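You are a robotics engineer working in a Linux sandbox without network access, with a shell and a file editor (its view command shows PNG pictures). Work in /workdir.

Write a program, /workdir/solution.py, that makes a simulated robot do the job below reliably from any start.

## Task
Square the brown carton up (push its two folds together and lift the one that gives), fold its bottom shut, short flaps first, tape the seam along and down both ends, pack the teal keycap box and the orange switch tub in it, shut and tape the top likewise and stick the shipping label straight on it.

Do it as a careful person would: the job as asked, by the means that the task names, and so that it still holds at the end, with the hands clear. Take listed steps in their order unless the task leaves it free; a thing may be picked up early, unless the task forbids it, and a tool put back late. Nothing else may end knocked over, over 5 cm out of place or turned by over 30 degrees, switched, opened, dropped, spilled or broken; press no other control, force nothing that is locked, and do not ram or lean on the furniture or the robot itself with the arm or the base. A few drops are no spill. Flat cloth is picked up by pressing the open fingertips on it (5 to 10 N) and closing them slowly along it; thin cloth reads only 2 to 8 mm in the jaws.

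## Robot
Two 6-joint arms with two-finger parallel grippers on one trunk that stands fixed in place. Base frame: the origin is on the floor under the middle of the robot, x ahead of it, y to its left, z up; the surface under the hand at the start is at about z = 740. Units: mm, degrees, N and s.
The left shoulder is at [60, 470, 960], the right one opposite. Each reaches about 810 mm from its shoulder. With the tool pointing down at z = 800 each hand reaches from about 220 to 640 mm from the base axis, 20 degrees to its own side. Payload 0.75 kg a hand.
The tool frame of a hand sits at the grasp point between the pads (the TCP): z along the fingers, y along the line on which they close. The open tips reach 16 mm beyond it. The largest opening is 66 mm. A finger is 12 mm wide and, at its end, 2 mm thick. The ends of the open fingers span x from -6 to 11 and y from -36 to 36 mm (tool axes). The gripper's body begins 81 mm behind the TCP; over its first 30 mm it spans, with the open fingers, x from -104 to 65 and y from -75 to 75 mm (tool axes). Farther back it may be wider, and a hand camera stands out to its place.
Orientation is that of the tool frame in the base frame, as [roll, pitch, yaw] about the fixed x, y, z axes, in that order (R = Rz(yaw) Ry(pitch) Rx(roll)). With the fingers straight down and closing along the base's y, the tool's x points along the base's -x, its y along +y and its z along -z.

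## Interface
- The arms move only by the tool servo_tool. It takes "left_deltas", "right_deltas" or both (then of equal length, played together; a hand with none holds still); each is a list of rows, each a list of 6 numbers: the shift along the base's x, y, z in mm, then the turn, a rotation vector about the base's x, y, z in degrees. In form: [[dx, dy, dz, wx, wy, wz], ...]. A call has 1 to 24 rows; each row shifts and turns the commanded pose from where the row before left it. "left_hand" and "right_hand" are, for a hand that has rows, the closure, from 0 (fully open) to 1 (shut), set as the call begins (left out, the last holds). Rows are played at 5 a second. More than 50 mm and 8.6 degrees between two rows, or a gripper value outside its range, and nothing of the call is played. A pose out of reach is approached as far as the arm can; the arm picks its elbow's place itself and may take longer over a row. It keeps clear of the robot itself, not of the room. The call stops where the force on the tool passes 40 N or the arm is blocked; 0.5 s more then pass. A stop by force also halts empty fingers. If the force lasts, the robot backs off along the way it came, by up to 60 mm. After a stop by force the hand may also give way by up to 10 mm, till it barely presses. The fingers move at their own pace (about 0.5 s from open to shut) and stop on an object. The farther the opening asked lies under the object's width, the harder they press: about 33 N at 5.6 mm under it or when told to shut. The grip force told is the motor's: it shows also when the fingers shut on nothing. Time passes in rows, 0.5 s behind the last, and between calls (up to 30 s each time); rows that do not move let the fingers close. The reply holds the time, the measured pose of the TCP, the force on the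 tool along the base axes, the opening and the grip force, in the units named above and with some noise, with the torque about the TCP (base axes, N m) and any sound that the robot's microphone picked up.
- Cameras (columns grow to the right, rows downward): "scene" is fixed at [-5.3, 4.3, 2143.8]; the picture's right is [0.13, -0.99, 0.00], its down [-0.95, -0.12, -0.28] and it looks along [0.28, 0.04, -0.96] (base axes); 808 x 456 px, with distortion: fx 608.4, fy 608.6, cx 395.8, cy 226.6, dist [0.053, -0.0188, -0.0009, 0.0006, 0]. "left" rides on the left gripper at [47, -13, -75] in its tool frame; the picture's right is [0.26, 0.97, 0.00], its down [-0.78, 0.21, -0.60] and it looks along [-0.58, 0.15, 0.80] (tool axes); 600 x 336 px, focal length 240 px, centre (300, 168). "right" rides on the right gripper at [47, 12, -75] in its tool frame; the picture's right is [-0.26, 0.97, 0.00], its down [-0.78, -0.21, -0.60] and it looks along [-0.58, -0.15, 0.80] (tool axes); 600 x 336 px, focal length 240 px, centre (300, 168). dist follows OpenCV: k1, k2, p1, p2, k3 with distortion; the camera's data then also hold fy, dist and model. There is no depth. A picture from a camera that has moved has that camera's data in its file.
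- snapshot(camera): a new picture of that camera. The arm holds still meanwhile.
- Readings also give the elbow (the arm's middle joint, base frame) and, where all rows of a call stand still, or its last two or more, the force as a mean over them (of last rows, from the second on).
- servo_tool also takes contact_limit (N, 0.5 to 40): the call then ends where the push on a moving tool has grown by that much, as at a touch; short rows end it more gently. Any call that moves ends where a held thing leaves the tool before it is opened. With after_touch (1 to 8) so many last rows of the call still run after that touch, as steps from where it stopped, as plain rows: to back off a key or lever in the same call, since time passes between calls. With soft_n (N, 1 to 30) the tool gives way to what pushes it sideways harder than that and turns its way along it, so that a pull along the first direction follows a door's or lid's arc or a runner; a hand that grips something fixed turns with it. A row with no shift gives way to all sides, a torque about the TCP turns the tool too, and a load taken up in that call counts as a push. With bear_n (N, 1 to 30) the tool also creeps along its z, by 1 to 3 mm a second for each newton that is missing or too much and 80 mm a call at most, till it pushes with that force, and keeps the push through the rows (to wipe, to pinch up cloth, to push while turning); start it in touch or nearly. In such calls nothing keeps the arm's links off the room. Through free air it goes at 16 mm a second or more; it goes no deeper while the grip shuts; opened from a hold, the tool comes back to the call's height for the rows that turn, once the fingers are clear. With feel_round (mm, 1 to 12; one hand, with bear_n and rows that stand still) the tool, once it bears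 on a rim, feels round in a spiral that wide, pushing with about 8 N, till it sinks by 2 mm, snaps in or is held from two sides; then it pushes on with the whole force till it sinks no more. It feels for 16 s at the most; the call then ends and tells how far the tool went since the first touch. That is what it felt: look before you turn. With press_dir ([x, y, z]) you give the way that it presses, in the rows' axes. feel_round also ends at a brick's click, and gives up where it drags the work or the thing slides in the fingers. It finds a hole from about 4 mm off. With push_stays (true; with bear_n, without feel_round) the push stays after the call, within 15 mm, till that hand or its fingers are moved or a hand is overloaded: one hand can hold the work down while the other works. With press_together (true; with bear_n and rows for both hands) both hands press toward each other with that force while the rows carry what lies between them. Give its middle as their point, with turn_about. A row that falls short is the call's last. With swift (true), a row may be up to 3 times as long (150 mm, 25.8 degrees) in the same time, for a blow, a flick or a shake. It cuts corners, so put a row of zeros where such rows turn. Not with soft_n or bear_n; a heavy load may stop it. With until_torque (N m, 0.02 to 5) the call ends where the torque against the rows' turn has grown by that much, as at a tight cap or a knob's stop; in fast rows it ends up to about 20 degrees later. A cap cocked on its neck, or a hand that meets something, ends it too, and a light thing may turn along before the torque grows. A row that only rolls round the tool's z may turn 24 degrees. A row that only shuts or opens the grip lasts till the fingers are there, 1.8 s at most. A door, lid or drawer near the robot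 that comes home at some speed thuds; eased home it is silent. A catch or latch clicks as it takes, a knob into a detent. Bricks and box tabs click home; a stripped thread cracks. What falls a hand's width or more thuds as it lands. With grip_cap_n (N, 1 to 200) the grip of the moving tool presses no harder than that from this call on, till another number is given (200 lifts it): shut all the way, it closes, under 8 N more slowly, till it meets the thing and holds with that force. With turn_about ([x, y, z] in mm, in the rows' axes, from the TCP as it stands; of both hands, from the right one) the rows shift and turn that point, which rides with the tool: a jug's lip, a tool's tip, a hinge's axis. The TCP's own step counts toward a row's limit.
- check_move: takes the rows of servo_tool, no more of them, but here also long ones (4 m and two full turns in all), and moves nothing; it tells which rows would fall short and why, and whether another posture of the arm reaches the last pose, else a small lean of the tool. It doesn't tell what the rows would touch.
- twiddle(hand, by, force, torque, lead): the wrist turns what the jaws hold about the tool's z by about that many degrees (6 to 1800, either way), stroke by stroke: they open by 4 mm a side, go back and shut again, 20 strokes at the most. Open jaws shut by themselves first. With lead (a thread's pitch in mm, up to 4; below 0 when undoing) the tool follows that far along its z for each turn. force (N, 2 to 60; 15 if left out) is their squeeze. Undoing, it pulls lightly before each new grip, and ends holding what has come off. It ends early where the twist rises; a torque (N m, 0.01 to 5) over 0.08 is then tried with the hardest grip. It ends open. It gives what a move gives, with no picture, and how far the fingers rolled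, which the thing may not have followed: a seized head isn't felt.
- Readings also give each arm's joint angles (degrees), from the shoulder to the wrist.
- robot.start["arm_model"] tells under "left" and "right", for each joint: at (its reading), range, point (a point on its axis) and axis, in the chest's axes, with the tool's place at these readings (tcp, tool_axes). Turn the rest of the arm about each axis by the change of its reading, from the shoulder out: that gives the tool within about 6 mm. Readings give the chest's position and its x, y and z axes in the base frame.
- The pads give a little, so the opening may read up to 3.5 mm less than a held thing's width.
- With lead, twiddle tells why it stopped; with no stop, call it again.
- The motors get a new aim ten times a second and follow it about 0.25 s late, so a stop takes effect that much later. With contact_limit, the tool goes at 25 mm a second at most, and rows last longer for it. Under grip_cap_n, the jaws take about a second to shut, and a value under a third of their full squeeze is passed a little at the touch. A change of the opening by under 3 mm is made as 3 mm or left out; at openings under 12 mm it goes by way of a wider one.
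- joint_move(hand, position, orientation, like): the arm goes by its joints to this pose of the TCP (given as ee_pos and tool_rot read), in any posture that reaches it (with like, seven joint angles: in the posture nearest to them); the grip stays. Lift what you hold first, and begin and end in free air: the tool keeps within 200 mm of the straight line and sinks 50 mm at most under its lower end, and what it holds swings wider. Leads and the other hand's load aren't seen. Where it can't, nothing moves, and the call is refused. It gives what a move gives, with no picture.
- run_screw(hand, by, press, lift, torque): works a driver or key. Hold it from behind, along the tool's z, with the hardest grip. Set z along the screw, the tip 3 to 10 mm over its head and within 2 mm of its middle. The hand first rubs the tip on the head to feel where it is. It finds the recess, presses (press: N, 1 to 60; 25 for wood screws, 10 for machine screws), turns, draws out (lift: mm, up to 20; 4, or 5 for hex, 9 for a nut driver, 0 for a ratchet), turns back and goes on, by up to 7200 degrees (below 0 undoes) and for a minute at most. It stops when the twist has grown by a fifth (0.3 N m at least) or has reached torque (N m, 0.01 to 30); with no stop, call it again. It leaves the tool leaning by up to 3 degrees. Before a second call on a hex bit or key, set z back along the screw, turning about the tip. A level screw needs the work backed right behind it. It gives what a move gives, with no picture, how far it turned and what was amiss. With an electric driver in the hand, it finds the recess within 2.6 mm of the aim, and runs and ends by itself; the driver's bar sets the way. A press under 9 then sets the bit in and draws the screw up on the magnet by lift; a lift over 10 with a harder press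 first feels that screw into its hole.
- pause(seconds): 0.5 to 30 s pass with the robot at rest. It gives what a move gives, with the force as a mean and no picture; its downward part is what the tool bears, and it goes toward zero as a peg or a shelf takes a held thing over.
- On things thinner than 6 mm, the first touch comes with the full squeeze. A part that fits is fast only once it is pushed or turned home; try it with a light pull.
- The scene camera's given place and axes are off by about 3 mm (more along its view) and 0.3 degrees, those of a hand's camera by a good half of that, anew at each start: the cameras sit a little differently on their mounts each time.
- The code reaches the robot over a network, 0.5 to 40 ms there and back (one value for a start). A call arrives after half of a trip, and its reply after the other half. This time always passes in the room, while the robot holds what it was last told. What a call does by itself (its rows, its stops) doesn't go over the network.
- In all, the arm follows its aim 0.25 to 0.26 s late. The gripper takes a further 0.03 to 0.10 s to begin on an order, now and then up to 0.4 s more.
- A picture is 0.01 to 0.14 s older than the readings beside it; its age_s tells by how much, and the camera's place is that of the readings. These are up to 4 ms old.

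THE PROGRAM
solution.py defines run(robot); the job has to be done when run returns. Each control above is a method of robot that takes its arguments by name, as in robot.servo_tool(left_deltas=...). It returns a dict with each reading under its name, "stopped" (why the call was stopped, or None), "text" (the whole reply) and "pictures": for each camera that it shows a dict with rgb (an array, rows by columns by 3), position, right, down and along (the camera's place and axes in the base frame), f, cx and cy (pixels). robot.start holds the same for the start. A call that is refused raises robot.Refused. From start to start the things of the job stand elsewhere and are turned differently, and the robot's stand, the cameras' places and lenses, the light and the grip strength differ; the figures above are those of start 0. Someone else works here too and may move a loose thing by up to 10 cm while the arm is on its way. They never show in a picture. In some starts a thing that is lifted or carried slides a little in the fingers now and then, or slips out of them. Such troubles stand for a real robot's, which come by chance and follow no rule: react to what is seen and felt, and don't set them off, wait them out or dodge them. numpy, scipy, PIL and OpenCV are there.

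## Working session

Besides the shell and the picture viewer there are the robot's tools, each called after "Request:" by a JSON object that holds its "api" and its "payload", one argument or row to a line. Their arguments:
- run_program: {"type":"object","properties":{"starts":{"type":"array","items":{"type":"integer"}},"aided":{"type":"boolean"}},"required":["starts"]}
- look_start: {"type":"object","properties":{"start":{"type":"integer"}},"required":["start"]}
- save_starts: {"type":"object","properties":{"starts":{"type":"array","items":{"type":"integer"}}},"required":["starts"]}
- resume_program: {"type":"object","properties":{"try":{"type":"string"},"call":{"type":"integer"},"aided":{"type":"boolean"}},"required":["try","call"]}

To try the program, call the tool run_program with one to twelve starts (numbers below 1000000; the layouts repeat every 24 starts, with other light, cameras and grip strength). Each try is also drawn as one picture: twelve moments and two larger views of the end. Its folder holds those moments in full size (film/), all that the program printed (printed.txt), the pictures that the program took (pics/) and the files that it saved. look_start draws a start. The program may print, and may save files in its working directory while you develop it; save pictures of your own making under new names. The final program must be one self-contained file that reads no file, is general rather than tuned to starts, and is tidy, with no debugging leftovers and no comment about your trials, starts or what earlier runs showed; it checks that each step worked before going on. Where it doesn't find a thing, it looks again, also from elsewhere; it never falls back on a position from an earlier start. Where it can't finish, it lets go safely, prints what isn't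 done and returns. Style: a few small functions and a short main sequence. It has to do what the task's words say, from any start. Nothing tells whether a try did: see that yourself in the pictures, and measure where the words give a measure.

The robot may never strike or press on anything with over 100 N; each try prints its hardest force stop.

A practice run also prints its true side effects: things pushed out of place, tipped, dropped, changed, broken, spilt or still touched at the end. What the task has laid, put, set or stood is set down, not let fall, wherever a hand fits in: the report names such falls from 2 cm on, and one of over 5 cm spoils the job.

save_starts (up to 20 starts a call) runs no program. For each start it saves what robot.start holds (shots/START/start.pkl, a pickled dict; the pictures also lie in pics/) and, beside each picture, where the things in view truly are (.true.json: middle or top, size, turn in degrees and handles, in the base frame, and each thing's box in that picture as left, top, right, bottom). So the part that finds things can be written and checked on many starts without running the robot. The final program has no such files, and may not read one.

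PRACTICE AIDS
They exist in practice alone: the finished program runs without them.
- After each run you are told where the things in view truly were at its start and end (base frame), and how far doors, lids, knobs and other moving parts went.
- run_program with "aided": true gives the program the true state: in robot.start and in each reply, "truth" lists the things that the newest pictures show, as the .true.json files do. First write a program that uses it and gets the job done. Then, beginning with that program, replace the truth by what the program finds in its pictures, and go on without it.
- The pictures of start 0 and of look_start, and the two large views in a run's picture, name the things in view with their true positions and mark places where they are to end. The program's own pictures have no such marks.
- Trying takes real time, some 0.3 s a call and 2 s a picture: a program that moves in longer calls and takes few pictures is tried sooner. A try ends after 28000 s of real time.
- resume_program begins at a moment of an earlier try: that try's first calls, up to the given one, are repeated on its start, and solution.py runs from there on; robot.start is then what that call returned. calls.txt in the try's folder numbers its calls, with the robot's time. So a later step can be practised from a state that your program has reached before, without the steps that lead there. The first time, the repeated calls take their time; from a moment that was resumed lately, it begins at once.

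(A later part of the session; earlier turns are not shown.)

```bash
cd /workdir; cat s2/g_tape.py s2/h_main.py
```

```text
# ---------------------------------------------------------------- taping

ROLLER = vec(142, -51, 30)
GUN_GRASP = pose((-35, -17, 24), aim(-UP, (0, -1, 0)))
GUN_SHAPE = ([(35 + 40 * cos(a), 8 + 40 * sin(a), z, 15) for a in range(0, 360, 36) for z in (14, 44)]
             + [(x, -18, 29, 18) for x in (-140, -110, -80)] + [(142, -51, z, 13) for z in (12, 46)])
GUN_SIDE = dashed(vec((-37.5, -37.5, 70.5, 148.5, 142, 101, -37.5), (-32.5, 24.5, 24.5, -46.5, -57, -45.5, -32.5), -1),
                  vec((-45, -153, -153, -45), (-29, -29, -8, -8), 12), circle(35, 8, 5, 54)[2:12], circle(35, 8, 4, 37)[2:8])
RISEN, UNFLIPPED, FLIPPED = vec(25, -18, (88, 108, 108), 0, (35, 17, -17), -10)  # postures with the gun hanging high up

# Along the seam: where the roller is (x, z), how the gun leans, and the push (x, z). Tape only sticks where the roller presses.
UP_THE_NEAR_END = [(-118, -20, -10, 5, 2), (-117, 0, -16, 3.5, 3)]
ONTO_THE_TOP = [(-113, 11, -20, 2, 2), (-101, 13, -22, 1, 0), (-93, 6, -21, 0, -8)]
ALONG_THE_TOP = [(-65, 9, -8, 1, -13), (-20, 10, 2, 1, -17), (40, 10, 4, 1, -17), (85, 10, 8, 1, -17)]
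DOWN_THE_FAR_END = [(100, 10, 22, 1, -13), (115, 8, 42, 1, -6), (125, -4, 57, 0, 0), (124, -20, 60, 0, 0),
                    (119, -20, 60, -5, 0), (119, -50, 58, -5, 0)]
CUTTING = [(119, -50, lean, -3, 0) for lean in (42, 36, 30)]


def gun_pose(x, z, lean):
    """The hanging gun in the frame of the carton's top, with its roller at x and z."""
    return tip_at(vec(x, 0, z), aim((0, 1, 0), (-cos(lean), 0, sin(lean))), ROLLER)


STROKE = np.array([gun_pose(*at) for at in ((-128, -42, -6), (-85, 12, -22), (40, 12, 0), (130, 0, 55), (130, -50, 60), (150, -50, 35))])


def holding_poses():
    """Choices for the open right hand that holds both long flaps down at the seam."""
    x, tilt, way = combinations((20, 40, 60), range(10, 36, 5), (0, 15, 30))
    return tip_at(vec(x, 0, 0), rot_z(way) @ rot_y(180 - tilt))[x - 3 * tilt * cos(2 * way) > -15]


def taping_scores(rig, sites):
    needs = []
    for top in (UPRIGHT, UPSIDE_DOWN):
        carton = Carton(np.eye(4), top)
        needs += [(rig.left, raised(STROKE, top)[None] @ GUN_GRASP, {"flipped": True, "held": in_tool(GUN_GRASP, GUN_SHAPE), "opening": 22}),
                  (rig.right, raised(pinch_choices(carton), -TABLE), {}),
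                  (rig.right, np.stack([raised(holding_poses(), top + up) for up in (0, 60)], 1), {"opening": OPEN})]
    cramped = np.maximum(25 - np.minimum(footprint_gaps(rig, sites, 109, 79), origin(sites)[:, 0] - rig.edge - 65), 0)
    return site_scores(rig, sites, needs, cramped + remoteness(sites, 395, 10, 29, 4))


def rising_way(rig, place, grasp=GUN_GRASP):
    """Poses in which the left hand swings the gun round and upright.

    Carried level, the gun would turn in the fingers, so its nose stays on the table until it nearly hangs."""
    lying, shares = place @ GUN_GRASP, np.linspace(0, 1, 10)
    way, tilt = -np.sign(joints(1, lying)[5]), 65 * shares
    x, y, yaw = np.linspace((*origin(lying)[:2], yaw_of(place)), (rig.edge / 2 + 300, 415 - 25 * way, 125 * way - 8), 10).T
    handles = pose(vec(x, y, TABLE + 183 * sin(tilt) + 24 * cos(tilt) - tilt / 16), rot_z(yaw) @ rot_y(tilt))
    poses = handles @ pose(-origin(GUN_GRASP)) @ stepped(GUN_GRASP, difference(GUN_GRASP, grasp) * shares[:, None])
    return [*poses, shifted(poses[-1], (-40, 0, 230)), forward(1, RISEN)]


def hold_gun(arm, grasp):
    arm.hold(in_tool(grasp, GUN_SHAPE), 4.0, apply(inverse(grasp), (20, 0, 28)), apply(inverse(grasp), ROLLER))


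def grasp_gun(rig):
    arm = rig.left

    def plan(place):
        twists = np.arange(-14, 15, 2)
        choices = place @ pose(origin(GUN_GRASP), rot_z(twists) @ GUN_GRASP[:3, :3])
        return [choices[(np.abs(twists) + 99 * (room(arm.joints(choices)) < 4)).argmin()]]

    grasp, = approach(rig, arm, GUN, plan)
    rig.move({arm: raised(grasp, 45)}, grips={arm: 50})
    rig.settle(arm)
    rig.move({arm: grasp}, step=10)
    rig.grip({arm: 0})
    check_grip(arm, GUN, 22)
    hold_gun(arm, GUN_GRASP)
    del rig.places[GUN]
    return grasp @ inverse(GUN_GRASP)


def raise_gun(rig, place):
    arm = rig.left
    rig.follow({arm: rising_way(rig, place)[1:]}, step=20, turn=5, batch=12)
    check_grip(arm, GUN, 22)
    rig.move({arm: forward(arm.side, UNFLIPPED)}, by_joints=True)
    rig.jump(arm, FLIPPED)


def put_gun_back(rig, place, grasp):
    arm, way = rig.left, rising_way(rig, place, grasp)
    try:
        if arm.posture[4] < 0:
            travel(rig, {arm: forward(arm.side, FLIPPED)})
            rig.jump(arm, UNFLIPPED)
            rig.move({arm: way[-1]}, by_joints=True)
        if len(arm.held):
            rig.follow({arm: way[norm(origin(np.array(way)) - origin(arm.pose)).argmin()::-1]}, step=15, turn=4, batch=12)
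    finally:
        arm.hold()
        rig.places[GUN] = place
    rig.grip({arm: 50})
    rig.move({arm: raised(arm.target, 100)})


def fit_gun(hand_pose, views):
    """The hand's pose on the gun, which may have slid and turned in the fingers, and how well that fits the views."""
    def grasps(p):
        return pose(origin(GUN_GRASP) + p[..., 3:], rot_y(-p[..., 0]) @ rot_x(p[..., 1]) @ rot_z(p[..., 2]) @ GUN_GRASP[:3, :3])

    def model(p):
        return placed(hand_pose @ inverse(grasps(p)), GUN_SIDE), None

    fits = [fit(views, model, (turn, 0, 0, 0, 0, 0), (12, 5, 4, 12, 8, 12), ((0, 3, 4, 5), range(6))) for turn in (-10, 5, 20, 35)]
    best, quality = max(fits, key=lambda found: found[1])
    return grasps(best), quality


def measure_gun(rig):
    """Where the hand is on the hanging gun, as the other hand's camera shows it."""
    arm, frame = rig.left, rig.carton.frame
    travel(rig, {arm: frame @ gun_pose(-165, 70, -6) @ GUN_GRASP})
    gun, views = arm.pose @ inverse(GUN_GRASP), []
    for way in (122, 55):
        views += views_from(rig, {rig.right: vantage(rig, rig.right, apply(gun, (40, 0, 29)), 270, (55, 65, 75),
                                                     yaw_of(frame) + way + vec(-6, 0, 6))})[1:]
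    grasp, quality = fit_gun(arm.pose, views)
    gun_note(rig, grasp, quality)  # DEV
    if quality < 0.2:
        raise Failed("the tape gun does not show in the hand")
    hold_gun(arm, grasp)
    return grasp


def hold_flaps(rig):
    """Press both long flaps shut with the open right hand."""
    arm, carton = rig.right, rig.carton
    gun = block(carton.frame @ gun_pose(-90, 12, -22), (-153, -60, 0), (150, 60, 58))
    choices = carton.frame @ holding_poses()
    T = best_poses(rig, arm, np.stack([choices, raised(choices, 70)], 1), [carton.blocks(range(4)) + [gun]], OPEN)[0]
    travel(rig, {arm: raised(T, 75)}, OPEN)
    rig.move({arm: raised(T, 55)})
    rig.settle(arm)
    rig.move({arm: (raised(T, 20), -12 * UP)}, step=6)
    rig.move({arm: (T, -24 * UP)}, step=6, grips={arm: 56})
    seam = dashed([(0, 0, 0), (107, 0, 0)], length=3)
    found, quality = fit([View(rig, arm)], lambda p: (placed(carton.frame @ level(*p.T, 0), seam), None), (0, 0, 0), (0, 6, 3))
    log('seam', found, round(quality, 2), 'height', round(origin(arm.pose)[2] - origin(T)[2]))  # DEV
    if abs(origin(arm.pose)[2] - origin(T)[2]) > 12 or quality < 0.25 or abs(found[1] + 50 * sin(found[2])) > 8:
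        raise Failed("the long flaps do not press shut")
    carton.flaps[:] = 90
    return T


def press(rig, arm, points, obstacles, force, tilts=(10, 20, 30, 40)):
    """Press on some points in turn with the shut fingertips, and stay on the last."""
    axes = best_axes(rig, arm, lambda axes: [tip_at(point + up * UP, axes) for up in (0, 40) for point in points[::3]],
                     [obstacles] * 2 * len(points[::3]), tilts)
    travel(rig, {arm: tip_at(points[0] + 40 * UP, axes)}, 0)
    for point in points:
        rig.follow({arm: [raised(arm.target, 15)] * (point is not points[0]) + [tip_at(point + 12 * UP, axes)]})
        rig.move({arm: (tip_at(point, axes), -force * UP)}, step=6)


def run_tape(rig, grasp):
    """Lay tape up the near end, along the seam and down the far end, and cut it."""
    (left, right), carton = rig.arms, rig.carton

    def lead(stations, step=6, swerve=0):
        frame = carton.frame @ pose((-121, 0, 0), rot_z(swerve)) @ pose((121, 0, 0))
        for x, z, lean, forward_push, upward_push in stations:
            rig.move({left: pushing(frame, gun_pose(x, z, lean) @ grasp, forward_push, 0, upward_push)}, step=step)
            tape_note(rig, grasp, (x, z, lean))  # DEV
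        return apply(inverse(carton.frame) @ left.pose @ inverse(grasp), ROLLER)

    held = hold_flaps(rig)
    if lead([(-140, 20, -6, 0, 0), (-130, -42, -6, 0, 0)], step=15)[2] > -24:
        raise Failed("the tape gun does not get down beside the carton")
    rig.settle(left)
    rig.heard = ""
    for swerve in (0, 3, -3, 6, -6):
        lead([(-118, -42, -6, 4.5, 0)], swerve=swerve)
        if "rip" in rig.heard:
            break
    else:
        raise Failed("the tape does not catch on the carton")
    lead(UP_THE_NEAR_END, swerve=swerve)
    if lead(ONTO_THE_TOP)[2] < 3:
        raise Failed("the tape gun does not get onto the carton")
    rig.move({right: raised(held, 60)}, step=12)
    rig.move({right: shifted(held, 60 * UP - 170 * carton.frame[:3, 1])})
    for station in ALONG_THE_TOP:
        if abs(lead([station], step=10)[2] - 11) > 11:
            raise Failed("the tape gun runs off the seam")
    press(rig, right, [apply(carton.frame, (-50, -45, 0))], carton.blocks(range(4)) + arm_blocks(left), 16, (20, 30, 40, 45))
    lead(DOWN_THE_FAR_END)
    rig.heard = ""
    lead(CUTTING)
    log('cut:', rig.heard)  # DEV
    lead([(150, -50, 35, 0, 0), (160, 90, 10, 0, 0)], step=10)
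    rig.move({right: raised(right.pose, 60)})


def tape_contrast(views, carton):
    """For places up the near end, along the seam and down the far end: how much redder they are than the card beside them."""
    x, z = vec(-109, -109, *range(-90, 91, 20), 109, 109), vec(-27, -14, *[0] * 10, -14, -27)
    points = apply(carton.frame, vec(x[:, None], vec(-10, 10, -58, -48, 48, 58), z[:, None] - 1))
    normals, redder, seen = vec(np.sign(x) * (z < 0), 0, z == 0) @ carton.frame[:3, :3].T, 0, 0
    for view in views:
        facing = np.maximum((unit(origin(view.pose) - points[:, 0]) * normals).sum(1) - 0.25, 0) * view.sample(view.free, points).min(1)
        red, _, blue = np.moveaxis(np.log(view.sample(cv2.blur(view.rgb, (3, 3)), points) + 1.0), -1, 0)
        redder, seen = redder + facing * ((red - blue)[:, :2].min(1) - np.median((red - blue)[:, 2:], 1)), seen + facing
    log('tape', np.int32(100 * redder / (seen + 1e-9)), np.round(seen[[0, 1, 6, -2, -1]], 1))  # DEV
    return redder[seen > 0] / seen[seen > 0]


def check_tape(rig):
    frame = rig.carton.frame
    views = views_from(rig, {arm: vantage(rig, arm, apply(frame, (80 * arm.side, 0, -20)), 350, (45, 55),
                                          yaw_of(frame) + 90 + 90 * arm.side + vec(25, 35, 45)) for arm in rig.arms})
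    shut = Carton(frame, rig.carton.top, rig.carton.skew, [90] * 4).sought(views)
    if not shut or np.any(tape_contrast(views, shut) < 0.12):
        raise Failed("the tape does not cover the seam and both ends")
    rig.carton = shut


def tape_seam(rig):
    if rig.carton.flaps[[LEFT, RIGHT]].min() < 75:
        swivel(rig, tolerance=14)
    fold_long_flaps(rig)
    park(rig, rig.right)
    place, grasp, loose = grasp_gun(rig), GUN_GRASP, rig.carton.flaps.copy()
    try:
        raise_gun(rig, place)
        grasp = measure_gun(rig)
        run_tape(rig, grasp)
    except Failed:
        withdraw(rig)
        raise
    finally:
        rig.carton.flaps = loose
        park(rig, rig.right)
        put_gun_back(rig, place, grasp)
    check_tape(rig)


# ---------------------------------------------------------------- turning the carton over and packing it

def side_pose(side, gap, spin, tilt):
    """An open hand against a long wall, in a frame in the middle of the carton."""
    return tip_at(vec(0, side * (75 + gap), 0), rot_y(spin) @ aim((0, -side, 0), (1, 0, 0)) @ rot_y(tilt))


def turning_way(start, end, turn):
    """Frames of the carton's middle as it is lifted, turned by an angle and set down, with the angles turned."""
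    angles = np.r_[[0] * 4, np.linspace(0, turn, 9), turn, turn]
    lifts = np.r_[108, 138, 155, 170, [175] * 9, 74, 60] if turn else np.r_[130, [140] * 13, 128]
    shares = np.r_[0, np.linspace(0, 1, 4), [1] * 10]
    return raised(stepped(start, difference(start, end) * shares[:, None]), lifts) @ pose(axes=rot_y(-angles)), angles


def turning_choices(side, way, angles):
    spin, tilt = combinations(range(0, 360, 15), (-12, 12))
    stations = [(0, 40, 120), (0, 40, 0), *((i, 0, 0) for i in range(0, len(way), 2)), (-1, 40, 0), (-1, 40, 120)]
    return np.stack([raised(way[i], up) @ side_pose(side, gap, spin, tilt * cos(angles[i])) for i, gap, up in stations], 1), spin, tilt


def turning_site(rig):
    sites = level(*combinations(np.arange(max(rig.edge + 100, 320), 440, 20), range(-30, 160, 20), (-10, 0, 10)))
    needs = [(arm, turning_choices(arm.side, *turning_way(np.eye(4), np.eye(4), 180))[0], {"opening": OPEN}) for arm in rig.arms]
    cramped = np.maximum(20 - footprint_gaps(rig, sites, 125, 79), 0)
    return sites[site_scores(rig, sites, needs, cramped + remoteness(sites, *origin(rig.carton.frame)[:2], 0, 4)).argmax()]


def take_between(rig, site, turn):
    """Take the upside-down carton between both hands by its long walls and set it down at a site, turned over or not."""
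    way, angles = turning_way(raised(rig.carton.frame, -UPSIDE_DOWN), site, turn)
    holds = {}
    for arm in rig.arms:
        choices, spins, tilts = turning_choices(arm.side, way, angles)
        best = best_of(rig, arm, choices, (), OPEN)
        holds[arm] = spins[best], tilts[best]

    def both(i, gap=0, push=0, up=0):
        return {arm: (raised(way[i], up) @ side_pose(arm.side, gap, spin, tilt * cos(angles[i])), -arm.side * push * way[i][:3, 1])
                for arm, (spin, tilt) in holds.items()}

    travel(rig, poses_of(both(0, 40, up=120)), OPEN)
    rig.follow(together([both(0, 35), both(0, 8)]))
    rig.follow(together([both(0), both(0, push=11)]), step=5)
    rig.follow(together([both(i, push=11) for i in range(1, len(way) - 1)]), step=15, turn=6, batch=12)
    rig.follow(together([both(-1, push=11), both(-1, 6, up=2)]), step=5)
    rig.follow(together([both(-1, 40, up=2), both(-1, 40, up=120)]), step=15)
    rig.carton = Carton(site, UPRIGHT) if turn else Carton(site, UPSIDE_DOWN, 0, rig.carton.flaps)
    observe(rig)


def turn_over(rig):
    if rig.carton.top == UPRIGHT:
        return
    site = turning_site(rig)
    way = turning_way(raised(rig.carton.frame, -UPSIDE_DOWN), site, 180)
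    if min(margins(rig, arm, turning_choices(arm.side, *way)[0], (), OPEN).max() for arm in rig.arms) < 5:
        take_between(rig, site, 0)
    take_between(rig, site, 180)


def spread_long_flaps(rig):
    for _ in range(3):
        if rig.carton.flaps[[LEFT, RIGHT]].max() < -25:
            return
        push_flaps(rig, [Spreading(rig, rig.left, LEFT), Spreading(rig, rig.right, RIGHT)])
        observe(rig)
    raise Failed("the long flaps do not stay spread")


def pack(rig, name):
    floor = raised(rig.carton.frame, 10 - UPRIGHT)
    if name == KEYCAPS:
        y, goals = -24, [pose((x, 0, 3), rot_x(-8) @ rot_z(turn)) for x in (-20, 0, 20) for turn in (0, 180)]
    else:
        y, goals = 38, [pose((x, 0, 0), rot_z(turn)) for x in (-25, 0, 25) for turn in range(0, 360, 15)]
    carry(rig, rig.right, name, floor @ shifted(np.array(goals), (0, y, 0)), 120 * UP - y * floor[:3, 1], spare=10)
    views = observe(rig)
    inside = apply(rig.carton.frame, grid((-95, -68), (95, 68), THINGS[name].patches[0][0, 2] + 5 - UPRIGHT, 4))
    log('inside', name, [16 * np.sum(votes(rig, views, [c], inside) > 0.3) for c in ('teal', 'orange')])  # DEV
    if np.sum(votes(rig, views, THINGS[name].colours[:1], inside) > 0.3) < 20:
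        raise Failed(f"the {name} does not show in the carton")
    del rig.places[name]


# ---------------------------------------------------------------- the label

def label_pinches():
    """Choices for the right hand on the end of the label that hangs over the feeder, in the label's frame."""
    return np.array([tip_at(vec(-36, y, 0), rot_z(turn) @ rot_y(tilt) @ aim((1, 0, 0), (0, 0, spin)))
                     for y, turns in ((0, (-20, 0, 20)), (-22, (20, 35, 50))) for turn in turns
                     for tilt in (25, 30, 35) for spin in (1, -1)])


def laying_pose(pinch, angle, up=0, back=0):
    """The hand that holds the label by one end while the other end lies in its place."""
    return shifted(pinch, (86 - 86 * cos(angle) - back, 0, 86 * sin(angle) + up))


def label_choices(label, carton):
    """Ways to bring the label from its feeder onto the carton, as lists of poses of the right hand."""
    return np.array([[label @ pinch, label @ pinch @ pose((0, 0, -45)), goal @ laying_pose(pinch, 6), label @ shifted(pinch, (-32, 0, 80)),
                      goal @ laying_pose(pinch, 44, 35), goal @ laying_pose(pinch, 6, 50, 60)]
                     for goal in (carton.frame, carton.frame @ pose(axes=rot_z(180))) for pinch in label_pinches()])


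def clear_feeder(rig):
    """Draw the parcel to the left with a fingertip if it stands in the way of the hand that takes the label."""
    arm, label = rig.left, raised(rig.places[LABEL], 75)
    for _ in range(3):
        carton, shifts = rig.carton, vec(*combinations((0, -30), range(0, 211, 30)), 0)
        moved = [Carton(frame, UPRIGHT, 0, carton.flaps) for frame in shifted(carton.frame, shifts)]
        scores = [min(margins(rig, rig.right, label_choices(label, there), [there.blocks()] * 4, 14, [LABEL]).max(), 8,
                      footprint_gaps(rig, raised(there.frame, -UPRIGHT), 109, 79) - 5, origin(there.frame)[0] - rig.edge - 55)
                  for there in moved] - norm(shifts) / 40 - 3 * shifts.any(1)
        log('feeder', shifts[scores.argmax()], round(scores.max()), round(scores[0]))  # DEV
        if scores.argmax() == 0:
            return
        shift = shifts[scores.argmax()]
        press(rig, arm, [apply(carton.frame, (0, 0, 0)) + 55 * unit(shift)], carton.blocks(range(4)), 9, (10, 20))
        rig.move({arm: (shifted(arm.target, shift), 3 * unit(shift) - 9 * UP)}, step=10)
        rig.follow({arm: [(arm.target, -9 * UP), raised(arm.target, 60)]})
        rig.carton = moved[scores.argmax()]
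        observe(rig)


def take_label(rig):
    """Peel the label off its feeder. Returns the hand's pose on the label and the label's goal."""
    arm, carton = rig.right, rig.carton
    at = raised(rig.places[LABEL], 75)
    label = raised(locate(rig, LABEL, views_from(rig, {arm: vantage(rig, arm, origin(at), 230, (0, 15, 30))})), 75)
    pinch, before, laid, peeled, *_ = best_poses(rig, arm, label_choices(label, carton), [carton.blocks()] * 4, 14, [LABEL])
    travel(rig, {arm: raised(before, 40)}, 22)
    rig.move({arm: before})
    rig.settle(arm)
    rig.move({arm: pinch}, step=6)
    rig.settle(arm)
    rig.grip({arm: 0})
    rig.move({arm: peeled}, step=6, batch=4)
    pinch = inverse(label) @ pinch
    return pinch, laid @ inverse(laying_pose(pinch, 6))


def lay_label(rig, pinch, goal):
    """Lay the label down from its free end, pin it with the other hand, let go and press it on all over."""
    left, right = rig.arms

    def laying(angle, up=0, back=0):
        return goal @ laying_pose(pinch, angle, up, back)

    right.hold(in_tool(pinch, [(x, 0, -x / 2 - 20, 35) for x in (0, 30)]))
    try:
        goal = hover_over_carton(rig, laying(44, 35)) @ goal
    finally:
        right.hold()
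    walls = rig.carton.blocks(range(4))
    rig.move({right: laying(44, 12)})
    rig.settle(right)
    rig.follow({right: [laying(44), laying(30, back=1), laying(18, back=2), laying(6, back=3)]}, step=5, batch=4)
    press(rig, left, [apply(goal, (28, 0, 0))], walls + hand_blocks(laying(6)), 8)
    rig.grip({right: 12})
    rig.move({right: laying(6, 4, 40)}, step=5)
    rig.move({right: laying(6, 50, 60)})
    park(rig, right)
    rig.move({left: raised(left.target, 40)})
    spots = [(0, 0), (-38, 0), (-38, 26), (0, 26), (38, 26), (38, -26), (0, -26), (-38, -26)]
    press(rig, left, [apply(goal, (x, y, 0)) for x, y in spots], walls, 8)
    rig.move({left: raised(left.target, 60)})


def label_on_carton(rig):
    """The label's pose on the carton's top; None if it is not there."""
    views, at = observe(rig), origin(rig.carton.frame)
    found = find(rig, views, LABEL, at[:2] - 70, at[:2] + 70, at[2] - 77)
    return None if found is None else inverse(rig.carton.frame) @ found


def stick_label(rig):
    found = label_on_carton(rig)
    if found is None:
        clear_feeder(rig)
        lay_label(rig, *take_label(rig))
        found = label_on_carton(rig)
    if found is None:
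        raise Failed("the label is not on the carton")
    log('label', origin(found).round(), round(wrap(yaw_of(found), 180), 1))  # DEV
    if abs(wrap(yaw_of(found), 180)) > 6:
        print("Not done as asked: the label sits askew.")


# ---------------------------------------------------------------- the job

def clear_table(rig):
    for name in sorted((KEYCAPS, TUB), key=lambda name: origin(rig.places[name])[1]):
        persist(rig, set_aside, name)
    park(rig, rig.right)


def fold_flaps(rig):
    tuck_short_flaps(rig)
    fold_long_flaps(rig)


def fill(rig):
    swivel(rig)
    spread_long_flaps(rig)
    for name in (KEYCAPS, TUB):
        if name in rig.places:
            pack(rig, name)


STEPS = [survey, clear_table, square_up, stand_up, fold_flaps, tape_seam, turn_over, fill, fold_flaps, tape_seam, stick_label, park]
```

```bash
cd /workdir; cat s2/e_see.py; cat lg.sh lc.sh tp.sh mk.sh
```

```text
# ---------------------------------------------------------------- fitting shapes to the edges in pictures

DIRECTIONS = 12


def edges(view):
    """For each direction in the picture, how clearly an edge runs that way at each pixel (0 to 1)."""
    lab = cv2.cvtColor(cv2.GaussianBlur(view.rgb.astype(np.float32) / 255, (0, 0), 0.8), cv2.COLOR_RGB2Lab)
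    dx, dy = cv2.Sobel(lab, -1, 1, 0), cv2.Sobel(lab, -1, 0, 1)
    found = []
    for angle in np.arange(DIRECTIONS) * 180 / DIRECTIONS:
        line = np.zeros((9, 9), np.float32)
        for along in np.arange(-4, 4.1, 0.5):
            line[round(4 + along * sin(angle)), round(4 + along * cos(angle))] += 1 / 17
        across = cv2.filter2D(cv2.addWeighted(dy, cos(angle), dx, -sin(angle), 0), -1, line)
        found.append(np.sqrt(cv2.transform(across * across, np.ones((1, 3)))))
    found = np.array(found)
    grain = np.median(found)
    found = np.maximum(found - np.roll(found, DIRECTIONS // 2, 0), 0)
    return found / (found + 2 * grain + 3) * cv2.erode(view.free, np.ones((3, 3), np.uint8))


def widened(view, pixels):
    """The view's edges, spread over some pixels, less what is usual in their neighbourhood."""
    if 0 not in view.cache:
        view.cache[0] = edges(view)
    if pixels not in view.cache:
        disc = cv2.getStructuringElement(cv2.MORPH_ELLIPSE, (pixels // 2 * 2 + 1,) * 2)
        wide = [cv2.GaussianBlur(cv2.dilate(layer, disc), (0, 0), pixels / 2) for layer in view.cache[0]]
        view.cache[pixels] = np.array([(layer - cv2.blur(layer, (20 + 4 * pixels,) * 2)) * view.free for layer in wide], np.float16)
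    return view.cache[pixels]


def behind(points, eye, panels, sizes):
    """Which points the panels hide from an eye; a panel spans y and z of its frame."""
    hidden = np.zeros(points.shape[:-1], bool)
    for frames, (width, height) in zip(inverse(panels).swapaxes(0, 1), sizes):
        p, e = apply(frames, points), apply(frames, eye)[:, None]
        met = p + (e - p) * (p[..., :1] / (p[..., :1] - e[..., :1] + 1e-9))
        hidden |= ((p[..., 0] * e[..., 0] < 0) & (np.abs(p[..., 0]) > 2) & (np.abs(met[..., 1]) < width / 2)
                   & (np.abs(met[..., 2] - height / 2) < abs(height) / 2))
    return hidden


def support(views, dashes, panels, sizes, slack):
    """For each of several sets of dashes: how much edge lies under them, and how many of them are in sight."""
    total, seen, middles = np.zeros(len(dashes)), np.zeros(len(dashes)), dashes.mean(2)
    for view in views:
        reach = norm(middles[0].mean(0) - origin(view.pose))
        maps = widened(view, max(1, round(slack * view.focal[0] / reach)))
        a, b = np.moveaxis(view.project(dashes), 2, 0)
        x, y = np.moveaxis(np.rint((a + b) / 2).astype(int), -1, 0)
        weight = np.minimum(norm(b - a) / 8, 1) * (x >= 0) * (y >= 0) * (x < maps.shape[2]) * (y < maps.shape[1])
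        if len(sizes):
            few = slice(None if len(dashes) < 100 else 1)
            weight = weight * ~behind(middles[few], origin(view.pose), panels[few], sizes)
        x, y = x.clip(0, maps.shape[2] - 1), y.clip(0, maps.shape[1] - 1)
        way = np.rint(bearing(*np.moveaxis(b - a, -1, 0)) * DIRECTIONS / 180).astype(int) % DIRECTIONS
        total += (maps[way, y, x] * weight).sum(1)
        seen += (view.free[y, x] * weight).sum(1)
    return total, seen


def fit(views, model, guess, spans, groups=((0, 1, 2),), sizes=(), doubt=lambda tries: 0):
    """The parameters near a guess under which a model's dashes lie on edges, and how well they then do (0 to 1)."""
    best, chance = np.array(guess, float), np.random.default_rng(0)
    for share, slack in ((1, 6), (.4, 4), (.2, 2), (.08, 1), (.04, 1)):
        for group in map(list, groups):
            tries = np.tile(best, (60 if len(group) == 1 else 1200 if share == 1 else 300, 1))
            tries[1:, group] += np.take(spans, group) * share * chance.uniform(-1, 1, (len(tries) - 1, len(group)))
            total, seen = support(views, *model(tries), sizes, slack)
            winner = (total - doubt(tries)).argmax()
            best = tries[winner]
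    return best, total[winner] / (seen[winner] + 10)


def dashed(*lines, length=12):
    """Lines through corners, cut into dashes."""
    runs = [np.linspace(a, b, max(2, round(norm(np.subtract(b, a)) / length) + 1)) for line in lines for a, b in zip(line, line[1:])]
    return np.concatenate([np.stack([run[:-1], run[1:]], 1) for run in runs])


def placed(frames, dashes):
    return apply(frames, dashes.reshape(-1, 3)).reshape(len(frames), -1, 2, 3)


def rectangle(x0, x1, y0, y1, z):
    return vec((x0, x1, x1, x0, x0), (y0, y0, y1, y1, y0), z)


def circle(x, y, z, radius):
    angles = np.linspace(0, 360, max(13, radius // 2))
    return vec(x + radius * cos(angles), y + radius * sin(angles), z)


# ---------------------------------------------------------------- finding the things on the table

WOOD = vec(.70, .61, .47)
COLOURS = {"wood": ((33, .25, .5), (43, .38, .9)), "brown": ((27, .38, .4), (37, .52, .69)),
           "orange": ((17, .58, .5), (29.5, 1, 2)), "teal": ((150, .18, .2), (197, 1, 2)),
           "blue": ((198, .25, .2), (240, 1, 2)), "white": ((0, 0, .62), (360, .19, 2))}

# A thing has coloured patches, further edges, marks that tell its two ends apart, and boxes that enclose it.
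Thing = collections.namedtuple("Thing", "colours patches lines marks boxes")
FLAT, KEYCAPS, TUB, GUN, LABEL = "flat carton", "keycap box", "switch tub", "tape gun", "label"
THINGS = {
    FLAT: Thing(["brown"], [rectangle(-181, 181, -120, 120, 9)], [[(-181, y, 9), (181, y, 9)] for y in (-46, 46)],
                [[(x, y, 9), (x, 2.6 * y, 9)] for x in (-32, -28) for y in (-46, 46)], [((-181, -120, 0), (181, 120, 10))]),
    KEYCAPS: Thing(["teal", "white"], [rectangle(-65, 65, -25, 25, 32)], [rectangle(-65, 65, -25, 25, 0)], [],
                   [((-65, -25, 0), (65, 25, 32))]),
    TUB: Thing(["orange"], [circle(0, 0, 62, 27)], [], [], [((-25, -25, 0), (25, 25, 62))]),
    GUN: Thing(["blue"], [circle(35, 8, 55, 37), rectangle(-153, -22, -29, -8, 46)],
               [circle(35, 8, 55, 54), circle(142, -51, 55, 12)], [],
               [((-153, -32, 0), (0, -5, 46)), ((-20, -46, 0), (90, 63, 58)), ((90, -63, 0), (154, 20, 58))]),
    LABEL: Thing(["white"], [rectangle(-50, 50, -38, 38, 75)], [], [rectangle(-26, 92, -60, 60, 75)],
                 [((-26, -60, 0), (92, 60, 75))])}


def balance(rig, views):
    """Set each camera's gains so that the table shows in its known colour."""
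    for name in {view.name for view in views}:
        table = grid((310, -400), (600, 450), TABLE, 8)
        seen = np.concatenate([view.sample(view.rgb, table).reshape(-1, 3) for view in views if view.name == name]).astype(float)
        seen = seen[seen[:, 0] > 1.08 * seen[:, 2]]
        if len(seen) > 200:
            rig.gains[name] = WOOD / np.median(seen[seen.sum(1) >= np.median(seen.sum(1))], 0)


def merit(view, points):
    """How steeply and closely a view shows each of a grid of points, if at all."""
    rays = origin(view.pose) - points
    return view.sample(view.free, points) * view.focal[0] * unit(rays)[..., 2] ** 2 / norm(rays)


def votes(rig, views, colours, points):
    """For a grid of points, the share of the views in which they have one of some colours; NaN where none shows them."""
    coloured, seen = 0, 0
    for view in views:
        if view.name in rig.gains:
            hsv = cv2.cvtColor(np.float32(cv2.blur(view.rgb, (3, 3)) * rig.gains[view.name]), cv2.COLOR_RGB2HSV)
            mask, weight = np.any([cv2.inRange(hsv, *COLOURS[colour]) for colour in colours], 0), merit(view, points) ** 2
            coloured, seen = coloured + weight * view.sample(np.float32(mask), points), seen + weight
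    return np.float32(coloured / np.where(seen > 0, seen, np.nan))


def blob(rig, views, thing, low, high, base, cell=4):
    """How well the colours of a thing match between two corners, and at what place and turn they match best."""
    size = int(max(norm(patch[:, :2]).max() for patch in thing.patches) / cell) + 5
    points = grid(np.subtract(low, size * cell), np.add(high, size * cell), base + thing.patches[0][0, 2], cell)
    own, all_of_them = (votes(rig, views, colours, points) for colours in (thing.colours[:1], thing.colours))
    likely, spilling = np.nan_to_num((own + all_of_them) / 2, nan=0.35), np.nan_to_num(all_of_them)
    found = []
    for yaw in range(0, 360, 6):
        inside = np.zeros((2 * size + 1,) * 2, np.float32)
        cv2.fillPoly(inside, [np.int32(8 * (patch @ rot_z(-yaw)[:, :2] / cell + size)) for patch in thing.patches], 1, shift=3)
        around = cv2.dilate(inside, np.ones((9, 9))) - cv2.dilate(inside, np.ones((3, 3)))
        match = (cv2.filter2D(likely, -1, inside / inside.sum()) - cv2.filter2D(spilling, -1, around / around.sum()))[size:-size, size:-size]
        found.append((match.max(), *points[size:-size, size:-size].reshape(-1, 3)[match.argmax(), :2], yaw))
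    return max(found)


def find(rig, views, name, low=(230, -450), high=(720, 720), base=TABLE):
    """Where a thing lies between two corners, on the table or at another height; None if it does not show."""
    thing = THINGS[name]
    match, *guess = blob(rig, views, thing, low, high, base)
    dashes = dashed(*thing.patches, *thing.lines)
    views = sorted(views, key=lambda view: merit(view, apply(level(*guess, base), dashes)).mean())[-4:]
    best, quality = fit(views, lambda p: (placed(level(*p.T, base), dashes), None), guess, (14, 14, 8))
    ends = level(*best[:2], best[2] + vec(0, 180), base)
    found = ends[support(views, placed(ends, dashed(*thing.marks)), None, (), 3)[0].argmax() if thing.marks else 0]
    find_note(rig, name, match, guess, found, quality)  # DEV
    return found if match > 0.37 and quality > 0.14 else None


def find_furniture(rig, views):
    """The table, the robot's platform, the wall at the left and the leaflet that leans at the back."""
    points = grid((150, -500), (800, 900), TABLE, 4)
    bare, xs, ys = np.nan_to_num(votes(rig, views, ["wood", "brown"], points)), points[0, :, 0], points[:, 0, 1]
    rig.edge = xs[(np.percentile(bare[ys < 400], 70, axis=0) > 0.4).argmax()]
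    wall = ys[np.flatnonzero(np.percentile(bare[:, xs > rig.edge], 90, axis=1) > 0.25)[-1]]
    covered = np.percentile(bare[(ys > wall - 500) & (ys < wall - 300)], 70, axis=0) < 0.3
    back = xs[np.r_[np.flatnonzero(covered & (xs > rig.edge + 350)), -1][0]]
    log('furniture', rig.edge, wall, back)  # DEV
    rig.clutter = points[::2, ::2][cv2.blur(bare, (3, 3))[::2, ::2] < 0.35]
    rig.furniture = [block(np.eye(4), (rig.edge - 5, -900, 0), (1200, 900, TABLE)),
                     block(np.eye(4), (-300, -900, 0), (175, 900, 835)),
                     block(np.eye(4), (-300, wall + 10, 0), (1200, 1200, 2000)),
                     block(pose((back - 5, 0, TABLE), rot_y(15)), (0, wall - 700, 0), (200, wall, 290))]
    rig.furniture += [block(pose(shoulder(arm.side)), (-55, -55, -130), (55, 55, 45)) for arm in rig.arms]


def vantage(rig, arm, at, distance, tilts, ways=range(0, 360, 30), rolls=range(0, 360, 30)):
    """A pose from which an arm's camera shows a point above its fingers; a way is a bearing along which it looks."""
    tilt, way, roll = combinations(tilts, ways, rolls)
    axes = rot_z(way) @ rot_y(180 - tilt) @ rot_z(roll)
    choices = pose(at - distance * axes[..., 2], axes @ rot_x(-17)) @ inverse(arm.eye)
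    return best_poses(rig, arm, choices[:, None], [rig.carton.blocks() if rig.carton else []], OPEN)[0]


def views_from(rig, poses):
    """Pictures from the scene camera and from some hands at these poses."""
    travel(rig, poses, OPEN)
    rig.wait()
    return [View(rig)] + [View(rig, arm) for arm in poses]


def overviews(rig):
    """Pictures of all of the table that the arms reach, one after another."""
    for arm, x, y in ((rig.left, 470, 520), (rig.right, 430, -290), (rig.left, 470, 230), (rig.right, 450, -50)):
        yield views_from(rig, {arm: vantage(rig, arm, vec(x, y, TABLE), 390, (0, 15, 30))})
        park(rig, arm)


def locate(rig, name, views):
    """Find a thing again near its last place; failing that, look all over the table."""
    near, stray = origin(rig.places.get(name, np.eye(4))), 300 if name == FLAT else 140
    found = find(rig, views, name, near[:2] - stray, near[:2] + stray, near[2]) if name in rig.places else None
    if found is None:
        park(rig)
        found = find(rig, sum(overviews(rig), []), name)
    if found is None:
        raise Failed(f"the {name} is not to be seen")
    rig.places[name] = found
    return found


def survey(rig):
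    views = calibrate(rig)
    for more in itertools.islice(overviews(rig), 2):
        views += more[1:]
    balance(rig, views)
    find_furniture(rig, views)
    for name in THINGS:
        found = find(rig, views, name)
        rig.places[name] = locate(rig, name, views) if found is None else found


# ---------------------------------------------------------------- the standing carton

FAR, LEFT, NEAR, RIGHT = range(4)
UPRIGHT, UPSIDE_DOWN = 98, 170  # the height of the upper flaps when shut; upside down it stands on open flaps
FLAP = 74


class Carton:
    """The standing carton: its place, its height, how far it is out of square and the angles of its upper flaps."""

    def __init__(self, place, top, skew=0, flaps=(0, 0, 0, 0)):
        self.top, self.skew, self.flaps = top, skew, np.array(flaps, float)
        self.frame = level(*origin(place)[:2], yaw_of(place), TABLE + top)
        self.sizes = [(157, 6 - top), (218, 3 - top)] * 2 + [(146, FLAP), (214, FLAP)] * 2

    def panels(self, x, y, yaw, skew, *flaps):
        """Frames of the walls and of the flaps, with x outward and y along the hinge."""
        across = 77 * vec(sin(skew), cos(skew), 0)
        hinges = [pose((107, 0, -6), rot_z(-skew)), pose(across - 3 * UP, rot_z(90)),
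                  pose((-107, 0, -6), rot_z(180 - skew)), pose(-across - 3 * UP, rot_z(270))]
        hinges = [level(x, y, yaw, TABLE + self.top) @ hinge for hinge in hinges]
        return np.stack(hinges + [hinge @ pose(axes=rot_y(-angle)) for hinge, angle in zip(hinges, flaps)], -3)

    def state(self):
        return np.r_[origin(self.frame)[:2], yaw_of(self.frame), self.skew, self.flaps]

    def flap(self, which, angle):
        return self.panels(*self.state())[which] @ pose(axes=rot_y(-angle))

    def blocks(self, which=range(8)):
        frames = self.panels(*self.state())
        return [block(frames[i], (-2, -self.sizes[i][0] / 2, 0), (2, self.sizes[i][0] / 2, self.sizes[i][1])) for i in which]

    def model(self, states):
        frames, dashes = self.panels(*states.T), []
        for i, (width, height) in enumerate(self.sizes):
            outline = rectangle(0, height, -width / 2, width / 2, 2 * (i < 4))[:, ::-1]
            dashes.append(placed(frames[:, i], dashed(outline[:4] if i > 3 else np.roll(outline[:4], 1, 0))))
        return np.concatenate(dashes, 1), frames

    def fitted(self, views, shift, turn, skew, flaps):
        def doubt(states):
            angles = states[:, 4:]
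            return (8 * (1 - np.exp(-((angles - self.flaps) / 20) ** 2)) + np.maximum(angles - 92, 0)).sum(1)

        groups = [(0, 1, 2), (0, 1, 2, 3), (3,)] + [(4,), (5,), (6,), (7,)] * bool(flaps)
        state, quality = fit(views, self.model, self.state(), (shift, shift, turn, skew, *[flaps] * 4), groups, self.sizes, doubt)
        return type(self)(level(*state[:3]), self.top, state[3], state[4:]), quality

    def sought(self, views, skew=5):
        """The carton as some views show it, even if it has been moved; None if it does not fit them."""
        flaps, enough = (90, 0.2) if self.flaps.min() < 90 else (0, 0.17)
        found = [self.fitted(views, 25, 10, skew, flaps)]
        if found[0][1] < enough + 0.035:
            states = self.state() + np.random.default_rng(0).uniform(-1, 1, (16, 1500, 8)) * vec(190, 190, 60, 0, 0, 0, 0, 0)
            scores = np.array([support(views, self.model(some)[0], None, (), 9)[0] for some in states])
            hopeful = states.reshape(-1, 8)[np.argsort(-scores.ravel())[:60]]
            while len(hopeful) and len(found) < 6:
                found.append(type(self)(level(*hopeful[0, :3]), self.top, self.skew, self.flaps).fitted(views, 22, 10, skew, flaps))
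                hopeful = hopeful[norm(hopeful - hopeful[0]) > 25]
        carton, quality = max(found, key=lambda pair: pair[1])
        carton_note(self, carton, quality, len(views))  # DEV
        return carton if quality > enough else None


class LyingCarton(Carton):
    """The squared carton as it lies on a long wall. Its place is that of the middle of this wall."""

    def panels(self, x, y, yaw, *angles):
        frames = super().panels(0, 0, 0, *angles)
        hinge = level(x, y, yaw) @ pose((0, -47, 2), rot_x(90) @ rot_z(270))
        return (hinge @ inverse(frames[..., LEFT, :, :]))[..., None, :, :] @ frames


def views_of_carton(rig, arms, distance=400, ways=(75, 90, 105)):
    """Pictures of the carton from above and from the sides of some arms."""
    at = origin(rig.carton.frame) - 15 * UP
    return views_from(rig, {arm: vantage(rig, arm, at, distance, (35, 45), np.multiply(ways, -arm.side)) for arm in arms})


def observe(rig, skew=5):
    """Look at the carton and bring what is known of it up to date. Returns the pictures."""
    for look in ((), (440, (45, 60))):
        views = views_of_carton(rig, rig.arms, *look)
        found = rig.carton.sought(views, skew)
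        if found:
            rig.carton = found
            return views
    raise Failed("the carton is not to be seen as it should be")
#!/bin/bash
# lg.sh RUN [start] : brief logs of a run;  V=1 verbose; FROM=regex skips up to it
for d in /workdir/runs/0$1_start${2:-*} /workdir/runs/$1_start${2:-*}; do [ -d $d ] || continue; echo "--- ${d##*/}"
if [ -n "$V" ]; then cat $d/log.txt; else grep -v '^ ' $d/log.txt; fi | sed -n "/${FROM:-.}/,\$p" | sed -e 's/\. / /g; s/\.\]/]/g; s/  */ /g; s/\[ /[/g; s/ \]/]/g; s/ w6[56]\.[0-9]//g; s/ w0\.[0-9]//g; s/_scores:[0-9]*//; s/ margins//; s/== STAGE/==/' | cut -c1-${W:-200}; done
#!/bin/bash
# lc.sh RUN START FROM TO : calls of a run
V=1 ./lg.sh $1 $2 | awk -v a=$3 -v b=$4 '{if (match($0,/#[0-9]+/)) n=substr($0,RSTART+1,RLENGTH-1)+0; if (n>=a && n<=b) print}' | grep -v 'PIC\|^ plan \|^ route\|MOVED\| observe:' | sed -E 's/ ([a-z]{1,4})[a-z_]*:([0-9]+)/ \1\2/' | cut -c1-${W:-150}
#!/bin/bash
# tp.sh RUN [start]: roller path and sounds
for d in /workdir/runs/0$1_start${2:-*} /workdir/runs/$1_start${2:-*}; do [ -d $d ] || continue; echo "--- ${d##*/}"; grep "^ roller\|heard\|^gun \|^seam\|^tape" $d/log.txt | sed -E "s/^ #.*heard: ([a-z, ]*).*/<\1>/; s/ roller \(([^)]*)\)/(\1)/; s/\. / /g; s/\.\]/]/g; s/  +/ /g; s/\[ /[/g; s/, /,/g; s/\] -?[0-9]+$/]/; s/\) \[/)[/; s/rip/r/g" | tr '\n' ' ' | sed 's/gun q/\ngun q/g; s/ tape /\ntape /g'; echo; done
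#!/bin/bash
# mk.sh [last step | experiment file] : build a development solution.py
cd /workdir; cat s2/[a-z]_*.py > solution.py
case "$1" in [0-9]*) echo "LAST = $1" >> solution.py;; ?*) cat "$1" >> solution.py;; esac; python3 -c "import solution"
```

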